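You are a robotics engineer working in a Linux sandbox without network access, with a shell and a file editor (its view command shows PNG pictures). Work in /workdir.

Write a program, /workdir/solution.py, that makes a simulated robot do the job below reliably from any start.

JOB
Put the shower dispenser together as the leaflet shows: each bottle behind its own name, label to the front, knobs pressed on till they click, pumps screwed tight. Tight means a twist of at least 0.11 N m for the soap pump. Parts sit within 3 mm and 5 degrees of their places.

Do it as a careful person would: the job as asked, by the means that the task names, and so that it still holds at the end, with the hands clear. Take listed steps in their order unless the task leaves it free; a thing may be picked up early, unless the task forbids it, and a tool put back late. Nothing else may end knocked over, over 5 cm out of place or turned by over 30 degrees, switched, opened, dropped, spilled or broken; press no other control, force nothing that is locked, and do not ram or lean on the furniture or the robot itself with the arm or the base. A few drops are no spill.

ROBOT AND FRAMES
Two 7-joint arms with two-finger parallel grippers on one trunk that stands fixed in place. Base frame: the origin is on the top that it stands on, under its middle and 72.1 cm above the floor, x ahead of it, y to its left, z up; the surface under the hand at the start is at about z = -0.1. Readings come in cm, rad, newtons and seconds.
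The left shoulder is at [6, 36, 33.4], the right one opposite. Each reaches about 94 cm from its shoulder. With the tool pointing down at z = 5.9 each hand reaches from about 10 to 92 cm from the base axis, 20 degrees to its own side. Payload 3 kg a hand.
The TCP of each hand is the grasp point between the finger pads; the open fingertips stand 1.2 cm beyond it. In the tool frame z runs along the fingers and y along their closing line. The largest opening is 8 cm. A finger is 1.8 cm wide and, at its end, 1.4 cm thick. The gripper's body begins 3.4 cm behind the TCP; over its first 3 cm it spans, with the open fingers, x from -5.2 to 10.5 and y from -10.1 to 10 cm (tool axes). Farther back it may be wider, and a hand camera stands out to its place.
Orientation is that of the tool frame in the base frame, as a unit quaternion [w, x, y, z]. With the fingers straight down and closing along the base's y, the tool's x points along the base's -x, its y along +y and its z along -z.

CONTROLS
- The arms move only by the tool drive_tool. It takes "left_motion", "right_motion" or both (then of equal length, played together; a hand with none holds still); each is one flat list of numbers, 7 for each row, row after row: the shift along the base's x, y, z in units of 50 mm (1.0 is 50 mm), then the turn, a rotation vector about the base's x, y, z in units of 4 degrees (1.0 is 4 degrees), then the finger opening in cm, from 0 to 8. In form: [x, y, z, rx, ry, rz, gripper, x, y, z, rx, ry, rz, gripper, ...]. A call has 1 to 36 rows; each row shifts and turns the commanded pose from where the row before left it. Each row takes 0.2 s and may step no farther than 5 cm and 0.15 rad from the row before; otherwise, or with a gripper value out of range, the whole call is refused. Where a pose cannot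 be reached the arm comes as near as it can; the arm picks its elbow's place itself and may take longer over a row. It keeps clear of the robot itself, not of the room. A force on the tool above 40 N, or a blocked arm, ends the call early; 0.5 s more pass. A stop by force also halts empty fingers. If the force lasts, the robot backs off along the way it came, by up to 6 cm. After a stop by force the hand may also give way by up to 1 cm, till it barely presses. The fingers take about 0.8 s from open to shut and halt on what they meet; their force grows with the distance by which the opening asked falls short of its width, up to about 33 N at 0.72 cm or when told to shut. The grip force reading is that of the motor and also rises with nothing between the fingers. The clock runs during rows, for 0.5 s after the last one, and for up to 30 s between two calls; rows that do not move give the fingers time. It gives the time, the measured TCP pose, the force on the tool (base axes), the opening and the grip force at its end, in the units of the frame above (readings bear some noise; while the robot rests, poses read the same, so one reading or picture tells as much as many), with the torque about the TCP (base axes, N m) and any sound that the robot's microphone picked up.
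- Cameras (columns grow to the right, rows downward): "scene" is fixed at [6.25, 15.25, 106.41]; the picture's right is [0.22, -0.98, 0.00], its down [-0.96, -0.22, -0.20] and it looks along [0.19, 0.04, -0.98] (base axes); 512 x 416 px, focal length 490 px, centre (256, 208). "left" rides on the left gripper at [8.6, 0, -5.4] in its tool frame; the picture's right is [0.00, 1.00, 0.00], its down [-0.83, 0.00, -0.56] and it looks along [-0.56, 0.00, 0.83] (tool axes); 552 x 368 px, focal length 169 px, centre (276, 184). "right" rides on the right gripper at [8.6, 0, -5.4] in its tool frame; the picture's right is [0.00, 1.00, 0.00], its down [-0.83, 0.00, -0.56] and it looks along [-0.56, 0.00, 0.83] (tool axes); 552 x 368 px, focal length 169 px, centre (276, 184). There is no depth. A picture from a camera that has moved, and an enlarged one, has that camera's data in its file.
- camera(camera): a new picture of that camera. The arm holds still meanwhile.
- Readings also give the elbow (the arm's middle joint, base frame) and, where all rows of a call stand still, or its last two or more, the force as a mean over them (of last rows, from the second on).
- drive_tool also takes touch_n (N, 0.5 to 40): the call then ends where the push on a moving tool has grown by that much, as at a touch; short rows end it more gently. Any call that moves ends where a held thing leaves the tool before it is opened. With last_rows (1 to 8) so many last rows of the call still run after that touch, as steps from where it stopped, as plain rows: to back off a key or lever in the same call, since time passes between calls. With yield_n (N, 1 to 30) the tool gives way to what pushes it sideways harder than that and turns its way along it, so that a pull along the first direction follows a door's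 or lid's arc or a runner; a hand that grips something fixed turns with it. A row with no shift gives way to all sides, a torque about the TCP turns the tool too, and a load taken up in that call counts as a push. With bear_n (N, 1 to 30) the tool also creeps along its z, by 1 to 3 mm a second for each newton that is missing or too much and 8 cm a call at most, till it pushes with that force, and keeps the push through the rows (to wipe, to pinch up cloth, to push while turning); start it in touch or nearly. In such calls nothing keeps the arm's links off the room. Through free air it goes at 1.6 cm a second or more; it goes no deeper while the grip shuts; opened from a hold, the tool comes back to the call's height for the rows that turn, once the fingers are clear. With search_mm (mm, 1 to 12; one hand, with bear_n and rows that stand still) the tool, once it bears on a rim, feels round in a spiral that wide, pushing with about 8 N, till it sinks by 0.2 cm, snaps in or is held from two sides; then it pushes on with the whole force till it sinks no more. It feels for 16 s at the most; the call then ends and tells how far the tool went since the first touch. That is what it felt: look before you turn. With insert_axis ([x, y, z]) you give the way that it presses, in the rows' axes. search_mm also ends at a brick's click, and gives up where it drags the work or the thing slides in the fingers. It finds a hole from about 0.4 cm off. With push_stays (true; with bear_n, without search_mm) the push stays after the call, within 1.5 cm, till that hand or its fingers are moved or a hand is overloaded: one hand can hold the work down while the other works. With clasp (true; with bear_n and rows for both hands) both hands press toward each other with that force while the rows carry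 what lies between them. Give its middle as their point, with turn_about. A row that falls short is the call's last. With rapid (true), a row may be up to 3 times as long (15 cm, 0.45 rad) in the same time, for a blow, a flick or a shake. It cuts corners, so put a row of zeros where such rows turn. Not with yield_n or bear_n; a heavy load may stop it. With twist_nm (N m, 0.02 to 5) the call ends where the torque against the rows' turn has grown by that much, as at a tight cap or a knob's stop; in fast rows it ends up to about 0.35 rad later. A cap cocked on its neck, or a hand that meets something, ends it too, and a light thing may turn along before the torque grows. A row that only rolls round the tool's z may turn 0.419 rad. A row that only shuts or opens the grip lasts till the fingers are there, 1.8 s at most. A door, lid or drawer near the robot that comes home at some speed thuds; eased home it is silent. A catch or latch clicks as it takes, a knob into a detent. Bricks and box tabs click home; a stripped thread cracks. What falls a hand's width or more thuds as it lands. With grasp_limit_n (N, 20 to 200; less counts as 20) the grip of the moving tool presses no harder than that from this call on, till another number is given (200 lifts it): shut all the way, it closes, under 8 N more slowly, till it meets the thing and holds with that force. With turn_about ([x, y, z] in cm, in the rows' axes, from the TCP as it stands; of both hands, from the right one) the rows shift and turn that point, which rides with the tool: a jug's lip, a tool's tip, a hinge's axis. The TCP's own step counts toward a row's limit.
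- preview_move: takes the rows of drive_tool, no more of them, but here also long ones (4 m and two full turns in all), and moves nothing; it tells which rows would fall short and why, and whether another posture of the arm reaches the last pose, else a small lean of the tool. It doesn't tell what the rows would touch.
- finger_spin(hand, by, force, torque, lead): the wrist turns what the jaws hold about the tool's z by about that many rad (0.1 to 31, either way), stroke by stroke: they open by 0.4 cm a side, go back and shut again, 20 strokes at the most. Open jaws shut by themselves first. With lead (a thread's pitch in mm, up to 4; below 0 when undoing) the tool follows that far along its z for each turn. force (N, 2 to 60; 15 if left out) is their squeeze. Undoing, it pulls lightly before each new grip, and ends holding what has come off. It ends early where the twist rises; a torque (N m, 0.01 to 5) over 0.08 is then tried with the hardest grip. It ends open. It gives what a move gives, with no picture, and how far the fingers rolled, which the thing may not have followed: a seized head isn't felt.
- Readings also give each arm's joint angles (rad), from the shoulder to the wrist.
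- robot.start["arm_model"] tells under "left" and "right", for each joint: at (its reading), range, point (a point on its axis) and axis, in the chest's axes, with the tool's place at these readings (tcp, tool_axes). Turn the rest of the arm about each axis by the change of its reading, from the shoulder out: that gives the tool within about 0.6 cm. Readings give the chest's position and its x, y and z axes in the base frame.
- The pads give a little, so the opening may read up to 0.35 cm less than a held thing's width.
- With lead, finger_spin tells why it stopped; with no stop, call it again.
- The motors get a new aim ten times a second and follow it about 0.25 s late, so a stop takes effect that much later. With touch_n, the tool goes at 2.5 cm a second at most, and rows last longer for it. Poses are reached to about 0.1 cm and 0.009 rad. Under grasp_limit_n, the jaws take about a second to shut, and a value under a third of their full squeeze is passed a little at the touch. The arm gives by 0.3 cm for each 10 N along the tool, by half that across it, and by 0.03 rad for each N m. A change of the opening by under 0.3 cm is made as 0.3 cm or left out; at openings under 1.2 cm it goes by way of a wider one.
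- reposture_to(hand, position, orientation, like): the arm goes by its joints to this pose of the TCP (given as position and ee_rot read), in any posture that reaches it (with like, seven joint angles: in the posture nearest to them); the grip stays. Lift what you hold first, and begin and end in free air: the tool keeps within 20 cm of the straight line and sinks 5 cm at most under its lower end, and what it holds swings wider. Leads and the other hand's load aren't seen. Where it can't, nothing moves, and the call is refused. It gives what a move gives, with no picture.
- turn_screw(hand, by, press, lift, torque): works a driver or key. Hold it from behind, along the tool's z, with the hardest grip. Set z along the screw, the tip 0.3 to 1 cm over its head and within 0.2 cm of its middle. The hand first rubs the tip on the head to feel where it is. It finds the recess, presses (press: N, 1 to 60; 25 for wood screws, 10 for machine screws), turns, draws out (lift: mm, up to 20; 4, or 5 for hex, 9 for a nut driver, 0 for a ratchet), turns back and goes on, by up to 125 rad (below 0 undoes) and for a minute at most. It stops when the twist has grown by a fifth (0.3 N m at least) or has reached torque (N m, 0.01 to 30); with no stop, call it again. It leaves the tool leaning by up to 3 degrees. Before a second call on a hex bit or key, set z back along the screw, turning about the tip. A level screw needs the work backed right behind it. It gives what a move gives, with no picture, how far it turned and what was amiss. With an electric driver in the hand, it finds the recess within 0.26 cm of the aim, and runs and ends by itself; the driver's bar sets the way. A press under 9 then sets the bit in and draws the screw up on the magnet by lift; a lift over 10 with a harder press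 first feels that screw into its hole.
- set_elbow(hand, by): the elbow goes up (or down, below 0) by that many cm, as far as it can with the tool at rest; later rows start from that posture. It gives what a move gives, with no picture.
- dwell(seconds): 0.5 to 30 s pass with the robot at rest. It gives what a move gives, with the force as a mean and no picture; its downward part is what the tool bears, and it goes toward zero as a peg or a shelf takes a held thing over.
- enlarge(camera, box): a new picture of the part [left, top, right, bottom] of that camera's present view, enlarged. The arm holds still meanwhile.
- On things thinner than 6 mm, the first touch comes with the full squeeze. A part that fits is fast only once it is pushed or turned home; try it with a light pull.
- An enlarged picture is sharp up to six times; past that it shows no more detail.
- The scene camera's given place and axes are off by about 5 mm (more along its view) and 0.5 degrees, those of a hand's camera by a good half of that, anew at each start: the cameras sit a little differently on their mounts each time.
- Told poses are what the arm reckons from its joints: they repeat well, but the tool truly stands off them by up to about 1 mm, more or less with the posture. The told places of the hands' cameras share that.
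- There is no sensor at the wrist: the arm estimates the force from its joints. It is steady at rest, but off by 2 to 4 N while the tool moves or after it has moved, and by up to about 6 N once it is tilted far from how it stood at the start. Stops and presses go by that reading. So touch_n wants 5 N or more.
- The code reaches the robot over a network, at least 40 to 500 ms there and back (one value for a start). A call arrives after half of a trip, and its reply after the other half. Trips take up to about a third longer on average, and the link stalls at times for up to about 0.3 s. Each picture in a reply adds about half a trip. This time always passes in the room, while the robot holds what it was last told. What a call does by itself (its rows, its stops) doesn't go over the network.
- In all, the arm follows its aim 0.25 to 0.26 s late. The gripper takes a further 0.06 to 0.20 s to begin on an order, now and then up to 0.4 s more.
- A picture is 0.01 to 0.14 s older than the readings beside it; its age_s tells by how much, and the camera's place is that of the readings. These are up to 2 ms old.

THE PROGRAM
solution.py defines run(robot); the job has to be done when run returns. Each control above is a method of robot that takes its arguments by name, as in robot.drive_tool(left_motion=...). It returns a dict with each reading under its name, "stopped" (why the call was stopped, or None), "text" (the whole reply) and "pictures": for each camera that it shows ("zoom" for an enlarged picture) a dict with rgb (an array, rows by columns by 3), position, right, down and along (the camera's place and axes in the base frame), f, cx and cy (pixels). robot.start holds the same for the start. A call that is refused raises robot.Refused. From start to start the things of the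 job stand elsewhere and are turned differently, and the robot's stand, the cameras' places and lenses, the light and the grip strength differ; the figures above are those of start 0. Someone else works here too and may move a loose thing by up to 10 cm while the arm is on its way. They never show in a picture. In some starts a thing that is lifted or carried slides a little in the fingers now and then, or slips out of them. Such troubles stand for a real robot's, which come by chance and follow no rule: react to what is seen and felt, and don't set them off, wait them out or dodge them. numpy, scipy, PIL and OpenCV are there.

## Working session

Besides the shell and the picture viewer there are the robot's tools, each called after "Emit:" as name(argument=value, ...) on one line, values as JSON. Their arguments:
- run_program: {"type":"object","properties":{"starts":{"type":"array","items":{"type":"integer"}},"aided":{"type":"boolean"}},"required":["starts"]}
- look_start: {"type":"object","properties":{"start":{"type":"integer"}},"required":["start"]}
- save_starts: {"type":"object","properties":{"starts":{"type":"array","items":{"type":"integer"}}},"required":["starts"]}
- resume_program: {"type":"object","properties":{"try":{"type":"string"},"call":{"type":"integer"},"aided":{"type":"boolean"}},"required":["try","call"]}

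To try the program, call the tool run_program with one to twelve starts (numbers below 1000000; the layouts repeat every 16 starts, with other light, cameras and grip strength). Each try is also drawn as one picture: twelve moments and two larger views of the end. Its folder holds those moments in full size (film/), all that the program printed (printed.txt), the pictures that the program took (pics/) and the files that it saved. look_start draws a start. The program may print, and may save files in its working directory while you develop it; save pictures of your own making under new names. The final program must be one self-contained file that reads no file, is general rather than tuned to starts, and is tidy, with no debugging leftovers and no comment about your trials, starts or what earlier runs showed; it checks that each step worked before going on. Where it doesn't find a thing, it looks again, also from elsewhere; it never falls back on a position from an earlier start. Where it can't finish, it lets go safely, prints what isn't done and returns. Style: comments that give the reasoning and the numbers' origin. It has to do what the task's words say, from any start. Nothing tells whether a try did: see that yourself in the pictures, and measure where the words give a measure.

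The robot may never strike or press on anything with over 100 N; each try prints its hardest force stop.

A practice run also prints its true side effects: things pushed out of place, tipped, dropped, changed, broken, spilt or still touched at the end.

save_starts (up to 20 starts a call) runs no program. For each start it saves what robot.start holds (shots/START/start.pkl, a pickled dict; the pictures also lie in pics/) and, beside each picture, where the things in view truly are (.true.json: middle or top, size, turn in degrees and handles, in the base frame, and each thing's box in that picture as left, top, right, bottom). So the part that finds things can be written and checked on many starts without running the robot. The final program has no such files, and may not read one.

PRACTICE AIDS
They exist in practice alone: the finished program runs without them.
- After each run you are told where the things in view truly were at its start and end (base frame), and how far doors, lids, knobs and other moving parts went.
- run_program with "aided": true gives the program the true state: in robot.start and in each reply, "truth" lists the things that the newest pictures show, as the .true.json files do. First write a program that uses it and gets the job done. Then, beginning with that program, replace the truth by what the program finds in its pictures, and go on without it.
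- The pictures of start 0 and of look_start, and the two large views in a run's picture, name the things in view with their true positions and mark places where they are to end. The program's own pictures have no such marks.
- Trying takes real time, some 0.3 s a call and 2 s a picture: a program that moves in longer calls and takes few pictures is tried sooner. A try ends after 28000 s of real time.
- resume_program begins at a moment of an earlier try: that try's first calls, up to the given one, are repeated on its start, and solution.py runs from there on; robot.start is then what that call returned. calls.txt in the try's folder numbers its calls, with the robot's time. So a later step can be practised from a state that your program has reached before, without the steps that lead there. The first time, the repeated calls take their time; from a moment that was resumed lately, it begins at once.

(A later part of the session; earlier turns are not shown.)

```bash
cd /workdir; head -30 runs/040_start101/log.txt; cat dev/r1.py; grep -n TRUTH runs/040_start101/trace.txt | cut -c1-250 | head -30
```

```text
A knob has popped loose, so it is pressed on again.
take first knob left 0.89 [0.00 0.00 1.50 yaw -170.0 tilt 171.4] [ 1.11  0.26 -0.    2.44 -0.    0.3  -3.14]
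   legs 2 drift [-0.25  0.01  0.23  0.   -0.12 -0.    0.09]
   caddy [-0.01 -0.12 -0.08 yaw 0.0 tilt 0.0] 0.66 [-0.01 -0.12 -0.08 yaw 0.1 tilt 0.0] 0.66
   press [ 28.62 -10.36  13.82] [0. 0. 0.] 1
   press [ 28.65 -10.33  13.66] [0.2 0.3 0.4] 1
   press [ 28.62 -10.35  13.58] [0.  0.2 0.6] 1
   press [ 28.62 -10.32  13.41] [-0.4  0.1  1. ] 1
   press [ 28.64 -10.32  13.33] [-0.5  0.2  1.7] 1
   press [ 28.64 -10.32  13.32] [-1.1  1.2  5.5] 1
   press [ 28.63 -10.32  13.32] [0.4 1.  7.6] 1
   press [ 28.64 -10.32  13.32] [-2.2  3.3 10.7] 1
   press [ 28.63 -10.32  13.31] [-1.2  0.8 14. ] 1
   press [ 28.63 -10.32  13.31] [-1.7  1.6 16.4] 1
   press [ 28.63 -10.32  13.3 ] [-2.1  2.6 18.7] 1
   press [ 28.62 -10.32  13.3 ] [-0.2  1.9 20.2] 1
   press [ 28.62 -10.32  13.3 ] [-0.8  3.3 24.8] 1
   press [ 28.62 -10.31  13.3 ] [-2.   1.9 26.6] 1
   press [ 28.62 -10.31  13.29] [-0.1  1.3 28.1] 1
   press [ 28.62 -10.31  13.29] [-0.8  2.9 32.6] 1
   eased [ 28.6  -10.28  13.32] [ 2.7 -4.2 10. ] 1
   caddy [-0.01 0.07 -0.03 yaw 0.1 tilt 0.0] 0.69 [-0.01 0.07 -0.03 yaw 0.1 tilt 0.0] 0.7
   seat first knob [-0.02 -0.07 0.00 yaw 0.0 tilt 0.0] 0.79 [0.00 -0.02 0.06 yaw 0.0 tilt 0.6] 0.74
take second knob left 0.7 [0.00 0.00 1.50 yaw -70.0 tilt 171.4] [ 1.19  0.93 -0.02  1.18 -0.03  1.18 -0.27]
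   legs 2 drift [-0.03  0.    0.04 -0.01 -0.04  0.01  0.02]
   caddy [0.04 0.04 0.04 yaw -0.0 tilt 0.0] 0.64 [0.05 0.04 0.04 yaw -0.0 tilt 0.0] 0.63
   press [ 34.97 -31.5   13.88] [0. 0. 0.] 1
   press [ 34.94 -31.38  13.71] [0.  0.2 0.3] 1
   press [ 34.94 -31.39  13.6 ] [-0.1  0.2  0.4] 1
   press [ 34.94 -31.4   13.49] [-0.1  0.2  0.9] 1
def run(robot):
    j=restore(robot,'/workdir/runs/039_start101/ck_9.pkl');b=j.body;k=j.kit
    p=k.pumps[2];k.put(p,k.free_seats(p)[0]@shift(z=-.6));p.done=True;p.turned=12.6
    b.asked={h:8. for h in HANDS};b.trail={h:[] for h in HANDS};b.catches=1
    j.secure_knobs(k.pumps[1])
    j.clear_hands();print([x.done for x in k.parts],b.catches)
2:   TRUTH dispenser caddy [29.7, -21.5, 5.4] -74.0 0
3:   TRUTH drip dish [27.0, -22.4, 1.0] 106.0 0
4:   TRUTH shampoo bottle [29.9, -14.4, 6.2] -74.0 0
5:   TRUTH conditioner bottle [31.8, -20.9, 6.2] -74.0 0
6:   TRUTH body wash bottle [33.8, -27.4, 6.2] -74.0 0
7:   TRUTH locking bar [31.9, -20.8, 9.6] 107.0 0
8:   TRUTH lock knob [34.9, -31.3, 11.2] 59.0 0
9:   TRUTH lock knob [28.8, -10.5, 11.1] 17.0 0
10:   TRUTH soap pump [30.9, -20.6, 8.2] -103.0 0
11:   TRUTH soap pump [29.0, -14.6, 8.2] -74.0 0
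12:   TRUTH soap pump [34.7, -27.9, 8.3] 64.0 0
13:   TRUTH leaflet [52.8, -14.6, 12.7] -92.0 0
```

View /workdir/runs/040_start101/film.png

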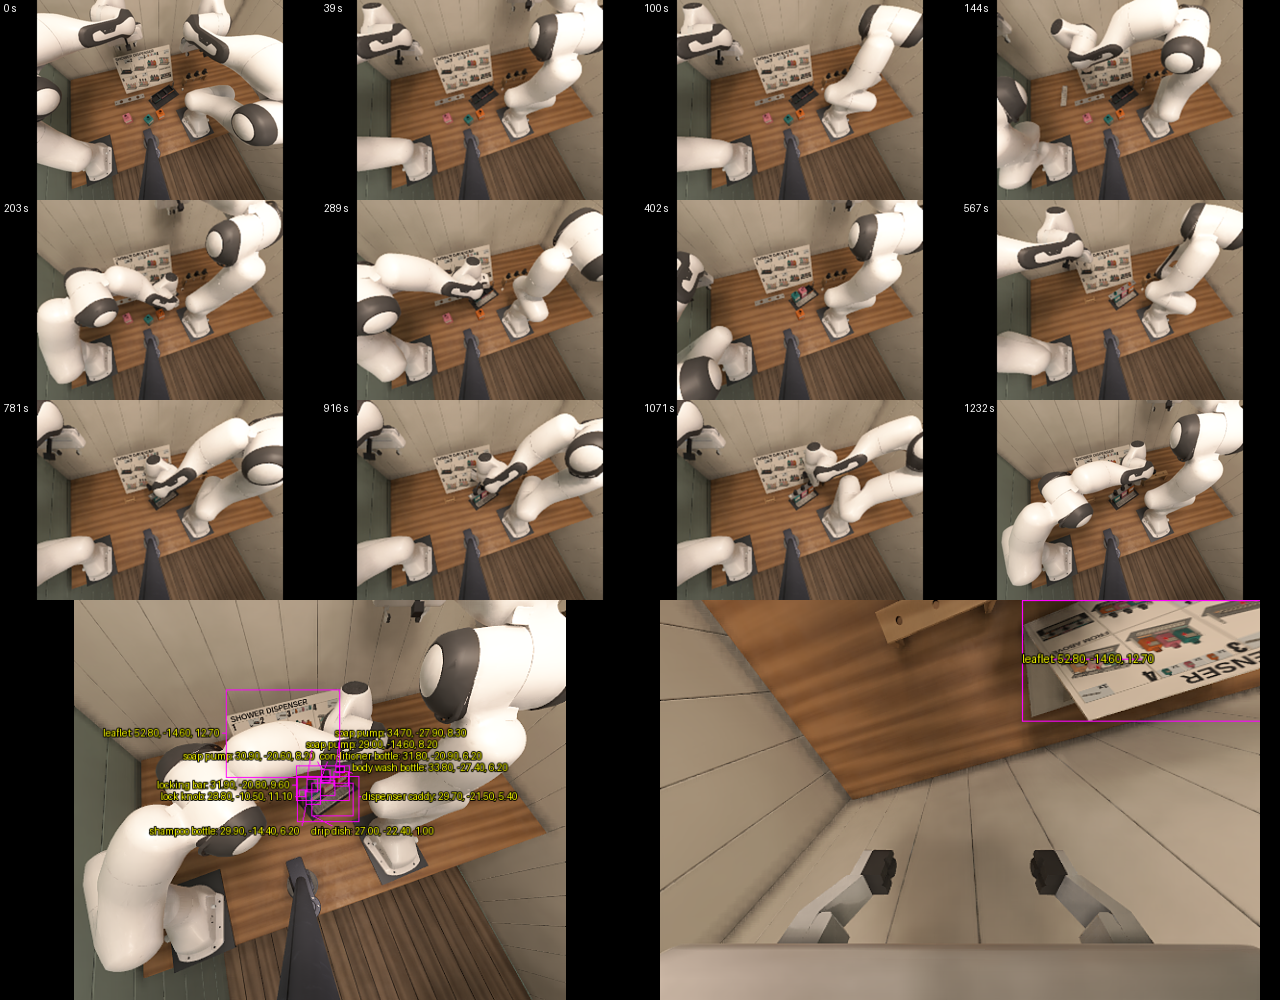

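```bash
cd /workdir; cat src/10_basics.py src/20_parts.py src/30_edges.py src/40_arm.py
```

```text
import contextlib
import itertools

import cv2
import numpy as np
from scipy import ndimage
from scipy.sparse.csgraph import dijkstra
from scipy.spatial import ConvexHull
from scipy.spatial.transform import Rotation

# ---------------------------------------------------------------------------
# Poses: 4 x 4 matrices, in cm
# ---------------------------------------------------------------------------

HANDS = ("left", "right")
UP = np.array([0.0, 0.0, 1.0])
rad = np.radians


def turn(vector):
    return cv2.Rodrigues(np.asarray(vector, float))[0]


def turn_vector(matrix):
    return Rotation.from_matrix(matrix).as_rotvec()


def frame(place=(0, 0, 0), axes=np.eye(3)):
    pose = np.eye(4)
    pose[:3, :3], pose[:3, 3] = axes, place
    return pose


def shift(x=0.0, y=0.0, z=0.0):
    return frame((x, y, z))


def spin(x=0.0, y=0.0, z=0.0):
    return frame(axes=turn((x, y, z)))


def nudge(six):
    return frame(six[:3], turn(six[3:]))


def inverse(pose):
    return frame(-pose[:3, :3].T @ pose[:3, 3], pose[:3, :3].T)


def apply(pose, points):
    return np.asarray(points, float) @ pose[:3, :3].T + pose[:3, 3]


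def unit(vector):
    return vector / np.maximum(np.linalg.norm(vector, axis=-1, keepdims=True), 1e-9)


def wrap(angle, period=2 * np.pi):
    return (angle + period / 2) % period - period / 2


def heading(pose):
    return np.arctan2(pose[1, 0], pose[0, 0])


def tilt(pose):
    return np.arccos(np.clip(pose[2, 2], -1, 1))


def apart(one, other):
    return np.linalg.norm(one[:3, 3] - other[:3, 3])


def angle_between(one, other):
    return np.linalg.norm(turn_vector(one[:3, :3] @ other[:3, :3].T))


# ---------------------------------------------------------------------------
# Shapes: unions of convex solids, each given by its corners
# ---------------------------------------------------------------------------

def box(x0, x1, y0, y1, z0, z1):
    return np.array(list(itertools.product((x0, x1), (y0, y1), (z0, z1))), float)


def lathe(profile, x=0.0, y=0.0, sides=28):
    """A round solid, from (radius, height) pairs."""
    angles = np.arange(sides) * 2 * np.pi / sides
    return np.array([(x + r * np.cos(a), y + r * np.sin(a), z) for r, z in profile for a in angles])


def rounded(half_x, half_y, radius, profile):
    """A block with round corners, from (inset, height) pairs."""
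    points = []
    for quarter, (sx, sy) in enumerate(((1, 1), (-1, 1), (-1, -1), (1, -1))):
        for a in (quarter + np.linspace(0, 1, 4)) * np.pi / 2:
            points += [(sx * (half_x - radius) + (radius - inset) * np.cos(a),
                        sy * (half_y - radius) + (radius - inset) * np.sin(a), z) for inset, z in profile]
    return np.array(points)


class Shape:
    """Knows which of its edges show from a given place, and what it hides."""

    def __init__(self, solids, spacing=0.4):
        self.solids = solids
        self.corners = np.vstack(solids)
        self.middle = (self.corners.min(0) + self.corners.max(0)) / 2
        self.radius = np.linalg.norm(self.corners - self.middle, axis=1).max()
        self.turned_over = frame(self.middle) @ spin(x=np.pi) @ frame(-self.middle)
        self.planes, ends, shares, faces, weights = [], [], [], [], []
        first = 0
        for solid in solids:
            hull = ConvexHull(solid)
            self.planes.append(np.unique(hull.equations.round(5), axis=0).astype(np.float32))
            for i, (triangle, beside) in enumerate(zip(hull.simplices, hull.neighbors)):
                for k, j in enumerate(beside):
                    normals = hull.equations[[i, j], :3]
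                    if j < i or normals[0] @ normals[1] > 0.99999:
                        continue
                    a, b = np.delete(triangle, k)
                    length = np.linalg.norm(solid[a] - solid[b])
                    count = max(1, round(length / spacing))
                    ends += [(first + a, first + b)] * count
                    shares += list((np.arange(count) + 0.5) / count)
                    faces += [normals] * count
                    weights += [length / count / spacing] * count
            first += len(solid)
        self.ends, self.shares = np.array(ends), np.array(shares)[:, None]
        a, b = self.corners[self.ends.T]
        self.points, self.tangents = a + (b - a) * self.shares, unit(b - a)
        self.faces, self.weights = np.array(faces), np.array(weights)
        self.sharp = np.sum(self.faces[:, 0] * self.faces[:, 1], 1) < 0.5

    def hides(self, eye, points, skin=0.012):
        """Which sight lines from the eye to the points pass through the shape, deeper than skin."""
        hidden = np.zeros(len(points), bool)
        rays = (points - eye).astype(np.float32)
        for planes in self.planes:
            outside = (planes[:, :3] @ eye + planes[:, 3] + skin).astype(np.float32)
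            rate = rays @ planes[:, :3].T + np.float32(1e-9)
            crossing = -outside / rate
            enter = np.where(rate < 0, crossing, 0).max(1, initial=0)
            leave = np.where(rate > 0, crossing, 1).min(1, initial=1)
            hidden |= enter < leave
        return hidden

    def edges_from(self, eye):
        """Indices of the edge points on an outline or on a sharp crease."""
        facing = np.einsum("nkj,nj->nk", self.faces, eye - self.points) > 0
        shown = np.flatnonzero((facing[:, 0] != facing[:, 1]) | (facing.all(1) & self.sharp))
        return shown[~self.hides(eye, self.points[shown])]


# ---------------------------------------------------------------------------
# The parts. Sizes (cm) are measured from calibrated close-up pictures.
# A part's origin is under its middle, x runs along it and -y is its front.
# ---------------------------------------------------------------------------

FLOOR = 0.8                 # of the caddy's pockets
ROW_Y = 2.25                # the line of pockets and posts
PITCH = 6.8                 # from pocket to pocket
POST_X = 10.8
SHOULDER = 9.8              # of the seated bottles: the bar lies on it
BAR_THICK = 0.8
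BAR_REST = 0.9              # height of the wooden rest that the bar comes on
BOTTLE_HIGH = 11.9
KNOB_HIGH = 2.0
FINGERTIP = 1.2             # beyond the grasp point
DISH_Y = -2.85
RIB_PITCH = 1.58            # of the ribs in the dish
RACK_HIGH = 9.4             # the pumps' collars stand on the rack's top
PUMP_TOP = 4.5              # above the collar's lower rim, which is the pump's origin
TUBE = 8.8                  # below it
THREAD_TOP = 11.5           # height of the collar's rim in the caddy where the thread takes it
LEAD = 0.3                  # of the thread, per turn
THREAD = 4 * np.pi          # it is two turns long, so the nozzle ends as it was set on

CADDY = Shape([
    box(-12, 12, -5.55, 5.55, 0, 0.55),
    box(-9.8, 9.8, -0.77, -0.43, 0.3, 4.1),
    box(-9.8, 9.8, 4.95, 5.25, 0.3, 4.75),
    box(-9.7, 9.7, -5.15, -4.95, 0.3, 1.0),
    *[solid for s in (1, -1) for solid in (
        box(s * 2.7, s * 4.1, -0.5, 5.0, 0.3, 3.45),
        box(s * 9.5, s * 9.79, -0.5, 5.0, 0.3, 3.45),
        box(s * 9.5, s * 9.69, -5.0, -0.6, 0.3, 1.0),
        lathe([(0.6, 0.3), (0.6, 9.7)], s * POST_X, ROW_Y, 20),
        lathe([(0.4, 9), (0.4, 11.65), (0.26, 11.95)], s * POST_X, ROW_Y, 20))]], 0.5)
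# Openings are drawn as thin lids, which gives their rims as edges.
DISH = Shape([rounded(9.4, 2.0, 0.5, [(0.2, 0), (0, 0.4), (0, 1.4), (0.1, 1.5)]),
              rounded(9.08, 1.68, 0.2, [(0, 1.45), (0, 1.501)])])
BOTTLE = Shape([rounded(2.6, 2.6, 0.5, [(0.49, 0), (0.25, 0.07), (0.07, 0.25), (0, 0.5),
                                        (0, 8.5), (0.07, 8.75), (0.25, 8.93), (0.49, 9)]),
                lathe([(1.2, 8.5), (1.2, 11.8), (1.1, BOTTLE_HIGH)]),
                lathe([(0.89, 11.85), (0.89, BOTTLE_HIGH + 0.001)])], 0.25)
BAR = Shape([box(-12, 12, -2, 2, 0, BAR_THICK),
             *[lathe([(r, 0.75), (r, BAR_THICK + 0.001)], x)
               for x, r in ((-POST_X, 0.46), (-PITCH, 1.29), (0, 1.29), (PITCH, 1.29), (POST_X, 0.46))]])
KNOB = Shape([lathe([(0.95, 0), (0.95, 1.55), (0.8, 1.83), (0.4, KNOB_HIGH)]),
              lathe([(0.42, -0.001), (0.42, 0.05)])], 0.12)
PUMP = Shape([lathe([(1.6, 0), (1.6, 1.8), (1.42, 2.1)]),
              lathe([(0.44, 1), (0.44, 3.6)]),
              lathe([(1.15, 3.3), (1.15, 4.4), (1.06, PUMP_TOP)]),
              box(-0.39, 0.39, -3.58, -0.5, 3.75, 4.3),
              lathe([(0.25, -TUBE), (0.25, 1)], sides=12),
              lathe([(0.48, -1.8), (0.48, 1)], sides=12)], 0.2)
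NOZZLE = Shape(PUMP.solids[3:4], 0.2)
RACK_HOLES = [(x, 0, RACK_HIGH) for x in (-7, 0, 7)]
RACK = Shape([box(-10.5, 10.5, -2.1, 2.1, 8.5, RACK_HIGH),
              box(-10.49, -9.5, -2.09, 2.09, 0, 9), box(9.5, 10.49, -2.09, 2.09, 0, 9),
              *[lathe([(0.58, z - 0.05), (0.58, z + 0.001)], x) for x, _, z in RACK_HOLES]], 0.4)
LEAFLET_LEAN = shift(0, -9.65, 0.15) @ spin(x=rad(-30))
LEAFLET = Shape([apply(LEAFLET_LEAN, box(-21, 21, 0, 0.2, 0, 30.4))], 1.5)
LEAFLET_BERTH = Shape([box(-23, 23, -0.8, 2, 0, 32)], 30)      # it is only seen from afar, so it gets more room

# One finger, from its pad's face (y = 0) outward, in tool axes: dark pad, metal tip, shank.
FINGER = Shape([np.array([(s * x, y, z) for s in (1, -1) for x, y, z in corners]) for corners in (
    ((0.88, 0, -0.54), (1.09, 0.83, -0.71), (0.88, 0, 0.8), (0.7, 0, 1.11), (0.4, 0, 1.21),
     (1.09, 0.83, 0.74), (0.85, 0.83, 1.0)),
    ((1.08, 0.8, -0.7), (1.08, 1.29, -0.7), (1.08, 0.8, 0.74), (1.08, 1.29, 0.64), (0.85, 1.25, 0.95)),
    ((1.07, 0.69, -0.72), (1.07, 1.43, -0.72), (1.07, 1.85, -2.6), (1.07, 2.6, -2.6),
     (1.07, 1.85, -3.7), (1.07, 2.6, -3.7)))], 0.08)
PALM = Shape([box(-2.2, 2.2, -30, 30, -9, -3.55)], 9)


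# ---------------------------------------------------------------------------
# Pictures, and fitting shapes to their edges
# ---------------------------------------------------------------------------

# The hand camera's given place in the tool frame (columns: right, down, along).
MOUNT = frame((8.62, 0.02, -5.355), Rotation.from_matrix(
    [[-0.0016, -0.8268, -0.5625], [1.0, -0.0016, -0.0005], [-0.0005, -0.5625, 0.8268]]).as_matrix())


class View:
    """A picture with its camera. mount_error is that camera's live calibration (6 numbers)."""

    def __init__(self, picture, camera, mount_error, opening=None):
        self.rgb = np.ascontiguousarray(picture["rgb"][..., :3], np.uint8)
        self.f = picture["f"]
        self.centre = np.array([picture["cx"], picture["cy"]]) - 0.5      # as array indices
        self.size = np.array(self.rgb.shape[1::-1])
        axes = np.array([picture["right"], picture["down"], picture["along"]], float).T
        self.told = frame(picture["position"], Rotation.from_matrix(axes).as_matrix())
        self.camera, self.mount_error, self.opening = camera, mount_error, opening
        self.tool = self.told @ inverse(MOUNT)
        self._smooth = {}

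    @property
    def pose(self):
        return self.told @ nudge(self.mount_error)

    def pixels(self, in_camera):
        return in_camera[..., :2] / np.maximum(in_camera[..., 2:], 0.1) * self.f + self.centre

    def project(self, points):
        return self.pixels(apply(inverse(self.pose), points))

    def contains(self, pixels, margin=2):
        return np.all((pixels >= margin) & (pixels <= self.size - 1 - margin), -1)

    def rays(self, pixels):
        flat = (np.asarray(pixels, float) - self.centre) / self.f
        return np.concatenate([flat, np.ones_like(flat[..., :1])], -1) @ self.pose[:3, :3].T

    def on_level(self, pixels, z):
        """Where the sight lines of these pixels meet a level plane."""
        rays, eye = self.rays(pixels), self.pose[:3, 3]
        return eye + rays * (z - eye[2]) / np.minimum(rays[..., 2:], -1e-3)

    def smooth(self, blur):
        """Log colours, so that an edge is as strong in shade as in light."""
        if blur not in self._smooth:
            self._smooth[blur] = cv2.GaussianBlur(np.log(self.rgb + np.float32(40)), (0, 0), blur)
        return self._smooth[blur]

    def fingers(self):
        half = shift(y=self.opening / 2)
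        return [(FINGER, self.tool @ half), (FINGER, self.tool @ spin(z=np.pi) @ half)]

    def shows(self, points, screens=(), own_hand=True):
        """Which points are in the picture and behind none of the (shape, pose) screens."""
        shown = self.contains(self.project(points)) & (apply(inverse(self.pose), points)[:, 2] > 1)
        if self.opening is not None:
            screens = [*screens, (PALM, self.tool), *(self.fingers() if own_hand else [])]
        for shape, pose in screens:
            back = inverse(pose)
            shown[shown] = ~shape.hides(apply(back, self.pose[:3, 3]), apply(back, points[shown]), -0.06)
        return shown


def sample(image, pixels):
    grid = np.asarray(pixels, np.float32)
    flat = grid.reshape(-1, grid.shape[-2], 2)
    values = cv2.remap(image, flat, None, cv2.INTER_LINEAR, borderMode=cv2.BORDER_REPLICATE)
    return values.reshape(grid.shape[:-1] + image.shape[2:])


class Sighting:
    """One shape in one picture. locate(x) gives its pose in the camera for the unknowns x."""

    STEPS = 9           # samples to each side of an expected edge
    FAINT = 0.035       # log colour change per sample at which an edge counts half

    def __init__(self, view, shape, locate, screens=(), weight=1.0):
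        self.view, self.shape, self.locate, self.screens, self.weight = view, shape, locate, screens, weight

    def search(self, x, reach):
        """Collect the strongest colour edges within reach (cm) across each expected edge."""
        view, shape, pose = self.view, self.shape, self.locate(x)
        shown = shape.edges_from(inverse(pose)[:3, 3])
        shown = shown[view.shows(apply(view.pose @ pose, shape.points[shown]), self.screens, shape is not FINGER)]
        self.shown, self.points = shown, shape.points[shown]
        if not len(shown):
            return
        seen = apply(pose, self.points)
        self.start = view.pixels(seen)
        run = view.pixels(apply(pose, self.points + 0.01 * shape.tangents[shown])) - self.start
        self.px_per_cm = view.f / np.median(seen[:, 2])
        # An edge seen end on tells little.
        self.worth = shape.weights[shown] * np.minimum(1, np.linalg.norm(run, axis=1) / (0.01 * self.px_per_cm))
        along = unit(run)
        self.across = along[:, ::-1] * (1, -1)
        self.step = float(np.clip(np.round(reach * self.px_per_cm / self.STEPS), 1, 12))
        offsets = np.arange(-self.STEPS - 2, self.STEPS + 3) * self.step
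        line = self.start[:, None] + offsets[:, None] * self.across[:, None]
        image = view.smooth(0.3 + 0.5 * self.step)
        colours = np.mean([sample(image, line + k * self.step * along[:, None]) for k in (-2, -0.7, 0.7, 2)], 0)
        change = np.linalg.norm(colours[:, 2:] - colours[:, :-2], axis=2) / 2
        change *= view.contains(line[:, 1:-1], 1)
        before, here, after = change[:, :-2], change[:, 1:-1], change[:, 2:]
        peaks = np.where((here > before) & (here >= after), here, 0)
        places = offsets[2:-2] + self.step * (before - after) / np.minimum(2 * (before + after - 2 * here), -1e-9)
        best = np.argsort(-peaks, 1)[:, :4]
        peaks = np.take_along_axis(peaks, best, 1)
        self.found = np.where(peaks > 0, np.take_along_axis(places, best, 1), 0)
        # Faint edges count less, and so do those beside a much stronger one.
        self.strength = peaks ** 2 / (peaks ** 2 + self.FAINT ** 2) * peaks / (peaks[:, :1] + 1e-9)

    def moved(self, x):
        return np.sum((self.view.pixels(apply(self.locate(x), self.points)) - self.start) * self.across, 1)

    def pull(self, now, width):
        """For each point: how far off its likely edge is (px), and how sure that match is."""
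        gaps = self.found - now[:, None]
        match = self.strength * np.exp(-0.5 * (gaps / width) ** 2)
        total = match.sum(1)
        return (match * gaps).sum(1) / (total + 1e-9), total / (total + 0.15)

    def support(self, x):
        """The share of the expected edges that the picture really has."""
        self.search(x, 0)
        if len(self.points) < 8:
            return 0.0
        sure = self.pull(self.moved(x), max(1.0, 0.025 * self.px_per_cm))[1]
        return float(np.average(sure, weights=self.worth))


def fit(sightings, spread, reaches=(0.8, 0.3, 0.0), x=None):
    """Unknowns (prior: 0 +- spread) that lay the shapes on the edges, searched coarse to fine."""
    spread = np.asarray(spread, float)
    x = np.zeros(len(spread)) if x is None else x.copy()
    free = np.flatnonzero(spread > 0)
    for reach in reaches:
        linear = []
        for s in sightings:
            s.search(x, reach)
            if len(s.points):
                slopes = [s.moved(x + 1e-4 * (np.arange(len(x)) == k)) / 1e-4 for k in free]
                linear.append((s, np.array(slopes).T))
        change = np.zeros(len(free))
        for width in (5, 4, 3, 2.5, 2, 1.5, 1.5) if reach else (3, 2, 1.5, 1.2, 1.2):
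            normal = np.diag(spread[free] ** -2.0)
            slope = -normal @ (x[free] + change)
            for s, jacobian in linear:
                gap, sure = s.pull(jacobian @ change, width * s.step)
                # Neighbouring points err together, so each is trusted to two samples only.
                weight = s.weight * s.worth * sure / (2.0 * s.step) ** 2
                normal = normal + jacobian.T @ (jacobian * weight[:, None])
                slope = slope + jacobian.T @ (weight * gap)
            change += np.linalg.solve(normal, slope)
        x[free] += change
    return x


# ---------------------------------------------------------------------------
# Arm kinematics
# ---------------------------------------------------------------------------

class Arm:
    """The joint chain given in the start's arm model. All methods take many postures at once."""

    def __init__(self, start, hand):
        model = start["arm_model"][hand]
        chest = frame(start["chest position"], np.array(start["chest axes"], float).T)
        self.at = np.array(model["at"])
        self.low, self.high = np.array(model["range"]).T
        self.points = apply(chest, model["point"])
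        self.axes = unit(np.array(model["axis"]) @ chest[:3, :3].T)
        self.tool = chest @ frame(model["tcp"], Rotation.from_matrix(np.array(model["tool_axes"]).T).as_matrix())
        self.shoulder = self.points[0]
        self.roll_sign = np.sign(self.axes[6] @ self.tool[:3, 2])
        self.cross = np.array([np.cross(np.eye(3), axis) for axis in self.axes])
        self.ball_links = ARM_BALLS[:, 0].astype(int)
        upright = self.chain(np.zeros(7))[0]
        self.ball_centres = np.array([apply(inverse(upright[link]), self.shoulder + ball[1:4])
                                      for link, ball in zip(self.ball_links, ARM_BALLS)])

    def chain(self, joints):
        """How each link has moved from the model's posture: (postures, 7, 4, 4)."""
        angles = (np.atleast_2d(joints) - self.at)[..., None, None]
        turns = np.eye(3) + np.sin(angles) * self.cross + (1 - np.cos(angles)) * (self.cross @ self.cross)
        links = np.zeros(turns.shape[:2] + (4, 4))
        links[..., :3, :3], links[..., 3, 3] = turns, 1
        links[..., :3, 3] = self.points - (turns @ self.points[..., None])[..., 0]
        for k in range(1, 7):
            links[:, k] = links[:, k - 1] @ links[:, k]
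        return links

    def tool_pose(self, joints):
        return self.chain(joints)[:, 6] @ self.tool

    def balls(self, joints):
        links = self.chain(joints)[:, self.ball_links]
        return (links[..., :3, :3] @ self.ball_centres[..., None])[..., 0] + links[..., :3, 3], ARM_BALLS[:, 4]

    def joint_lines(self, links):
        turns = links[..., :3, :3]
        return (turns @ self.points[..., None])[..., 0] + links[..., :3, 3], (turns @ self.axes[..., None])[..., 0]

    def solve(self, goals, seeds, rounds=40, spare=0.04):
        """Damped least squares from each seed: the postures, and which of them reach their goal."""
        joints = np.array(seeds, float)
        goals = np.broadcast_to(goals, (len(joints), 4, 4))
        todo = np.arange(len(joints))
        for _ in range(rounds):
            links = self.chain(joints[todo])
            tool = links[:, 6] @ self.tool
            # A radian counts as much as 20 cm.
            error = np.hstack([(goals[todo, :3, 3] - tool[:, :3, 3]) / 20,
                               turn_vector(goals[todo, :3, :3] @ tool[:, :3, :3].transpose(0, 2, 1))])
            size = np.linalg.norm(error, axis=1)
            points, axes = self.joint_lines(links)
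            slopes = np.concatenate([np.cross(axes, tool[:, None, :3, 3] - points) / 20, axes], 2)
            free = np.ones((len(todo), 7, 1))
            for _ in range(2):      # the second pass leaves out the joints that ran into a limit
                used = slopes * free
                damping = (0.0005 + 0.03 * np.minimum(size, 1))[:, None, None] * np.eye(6)
                step = (used @ np.linalg.solve(used.transpose(0, 2, 1) @ used + damping, error[..., None]))[..., 0]
                aim = joints[todo] + step / np.maximum(1, np.abs(step).max(1, keepdims=True) / 0.5)
                free[((aim < self.low + spare) & (joints[todo] < self.low + spare + 0.01))
                     | ((aim > self.high - spare) & (joints[todo] > self.high - spare - 0.01))] = 0
            going = size > 5e-4
            todo = todo[going]
            joints[todo] = np.clip(aim[going], self.low + spare, self.high - spare)
            if not len(todo):
                break
        return joints, ~np.isin(np.arange(len(joints)), todo)

    def seeds(self, goal, extra, random):
        """First guesses: elbow up and swung by various amounts, and for hard places some random ones."""
        out = goal[:3, 3] - 20 * goal[:3, 2] - self.shoulder
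        bearing = np.arctan2(out[1], out[0]) * self.axes[0, 2]
        lean, bend = (np.interp(np.hypot(*out[:2]), (25, 80), ends) for ends in ((-0.7, 0.9), (2.9, 1.1)))
        seeds = [(bearing + swing, lean, -swing, bend, 0, 1.1, 0) for swing in (0, 0.6, -0.6, 1.3, -1.3)]
        seeds += [(bearing + 0.3 * side, 0.3, 0, 2.8, 2 * side, 0.1, 0) for side in (1, -1) if extra]
        seeds = np.vstack([seeds, random.uniform((bearing - 2, -1.5, -2.5, bend, -2.7, -0.3, 0),
                                                 (bearing + 2, 1.5, 2.5, bend, 2.7, 2, 0), (extra, 7))])
        across = goal[:3, 0] @ self.tool_pose(seeds)[:, :3, :2]
        middle = (self.low[6] + self.high[6]) / 2
        seeds[:, 6] = middle + wrap(self.roll_sign * np.arctan2(across[:, 1], across[:, 0]) - middle)
        return np.clip(seeds, self.low + 0.1, self.high - 0.1)

    def awkwardness(self, joints):
        """A cost that grows near the joints' limits, near full stretch and with a twisted arm."""
        spare = np.minimum(joints - self.low, self.high - joints)
        return (25 * np.sum(np.maximum(0.3 - spare, 0) ** 2, -1) + 8 * np.maximum(1.2 - joints[..., 3], 0) ** 2
                + 0.25 * joints[..., 2] ** 2 + 0.5 * joints[..., 4] ** 2)
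```

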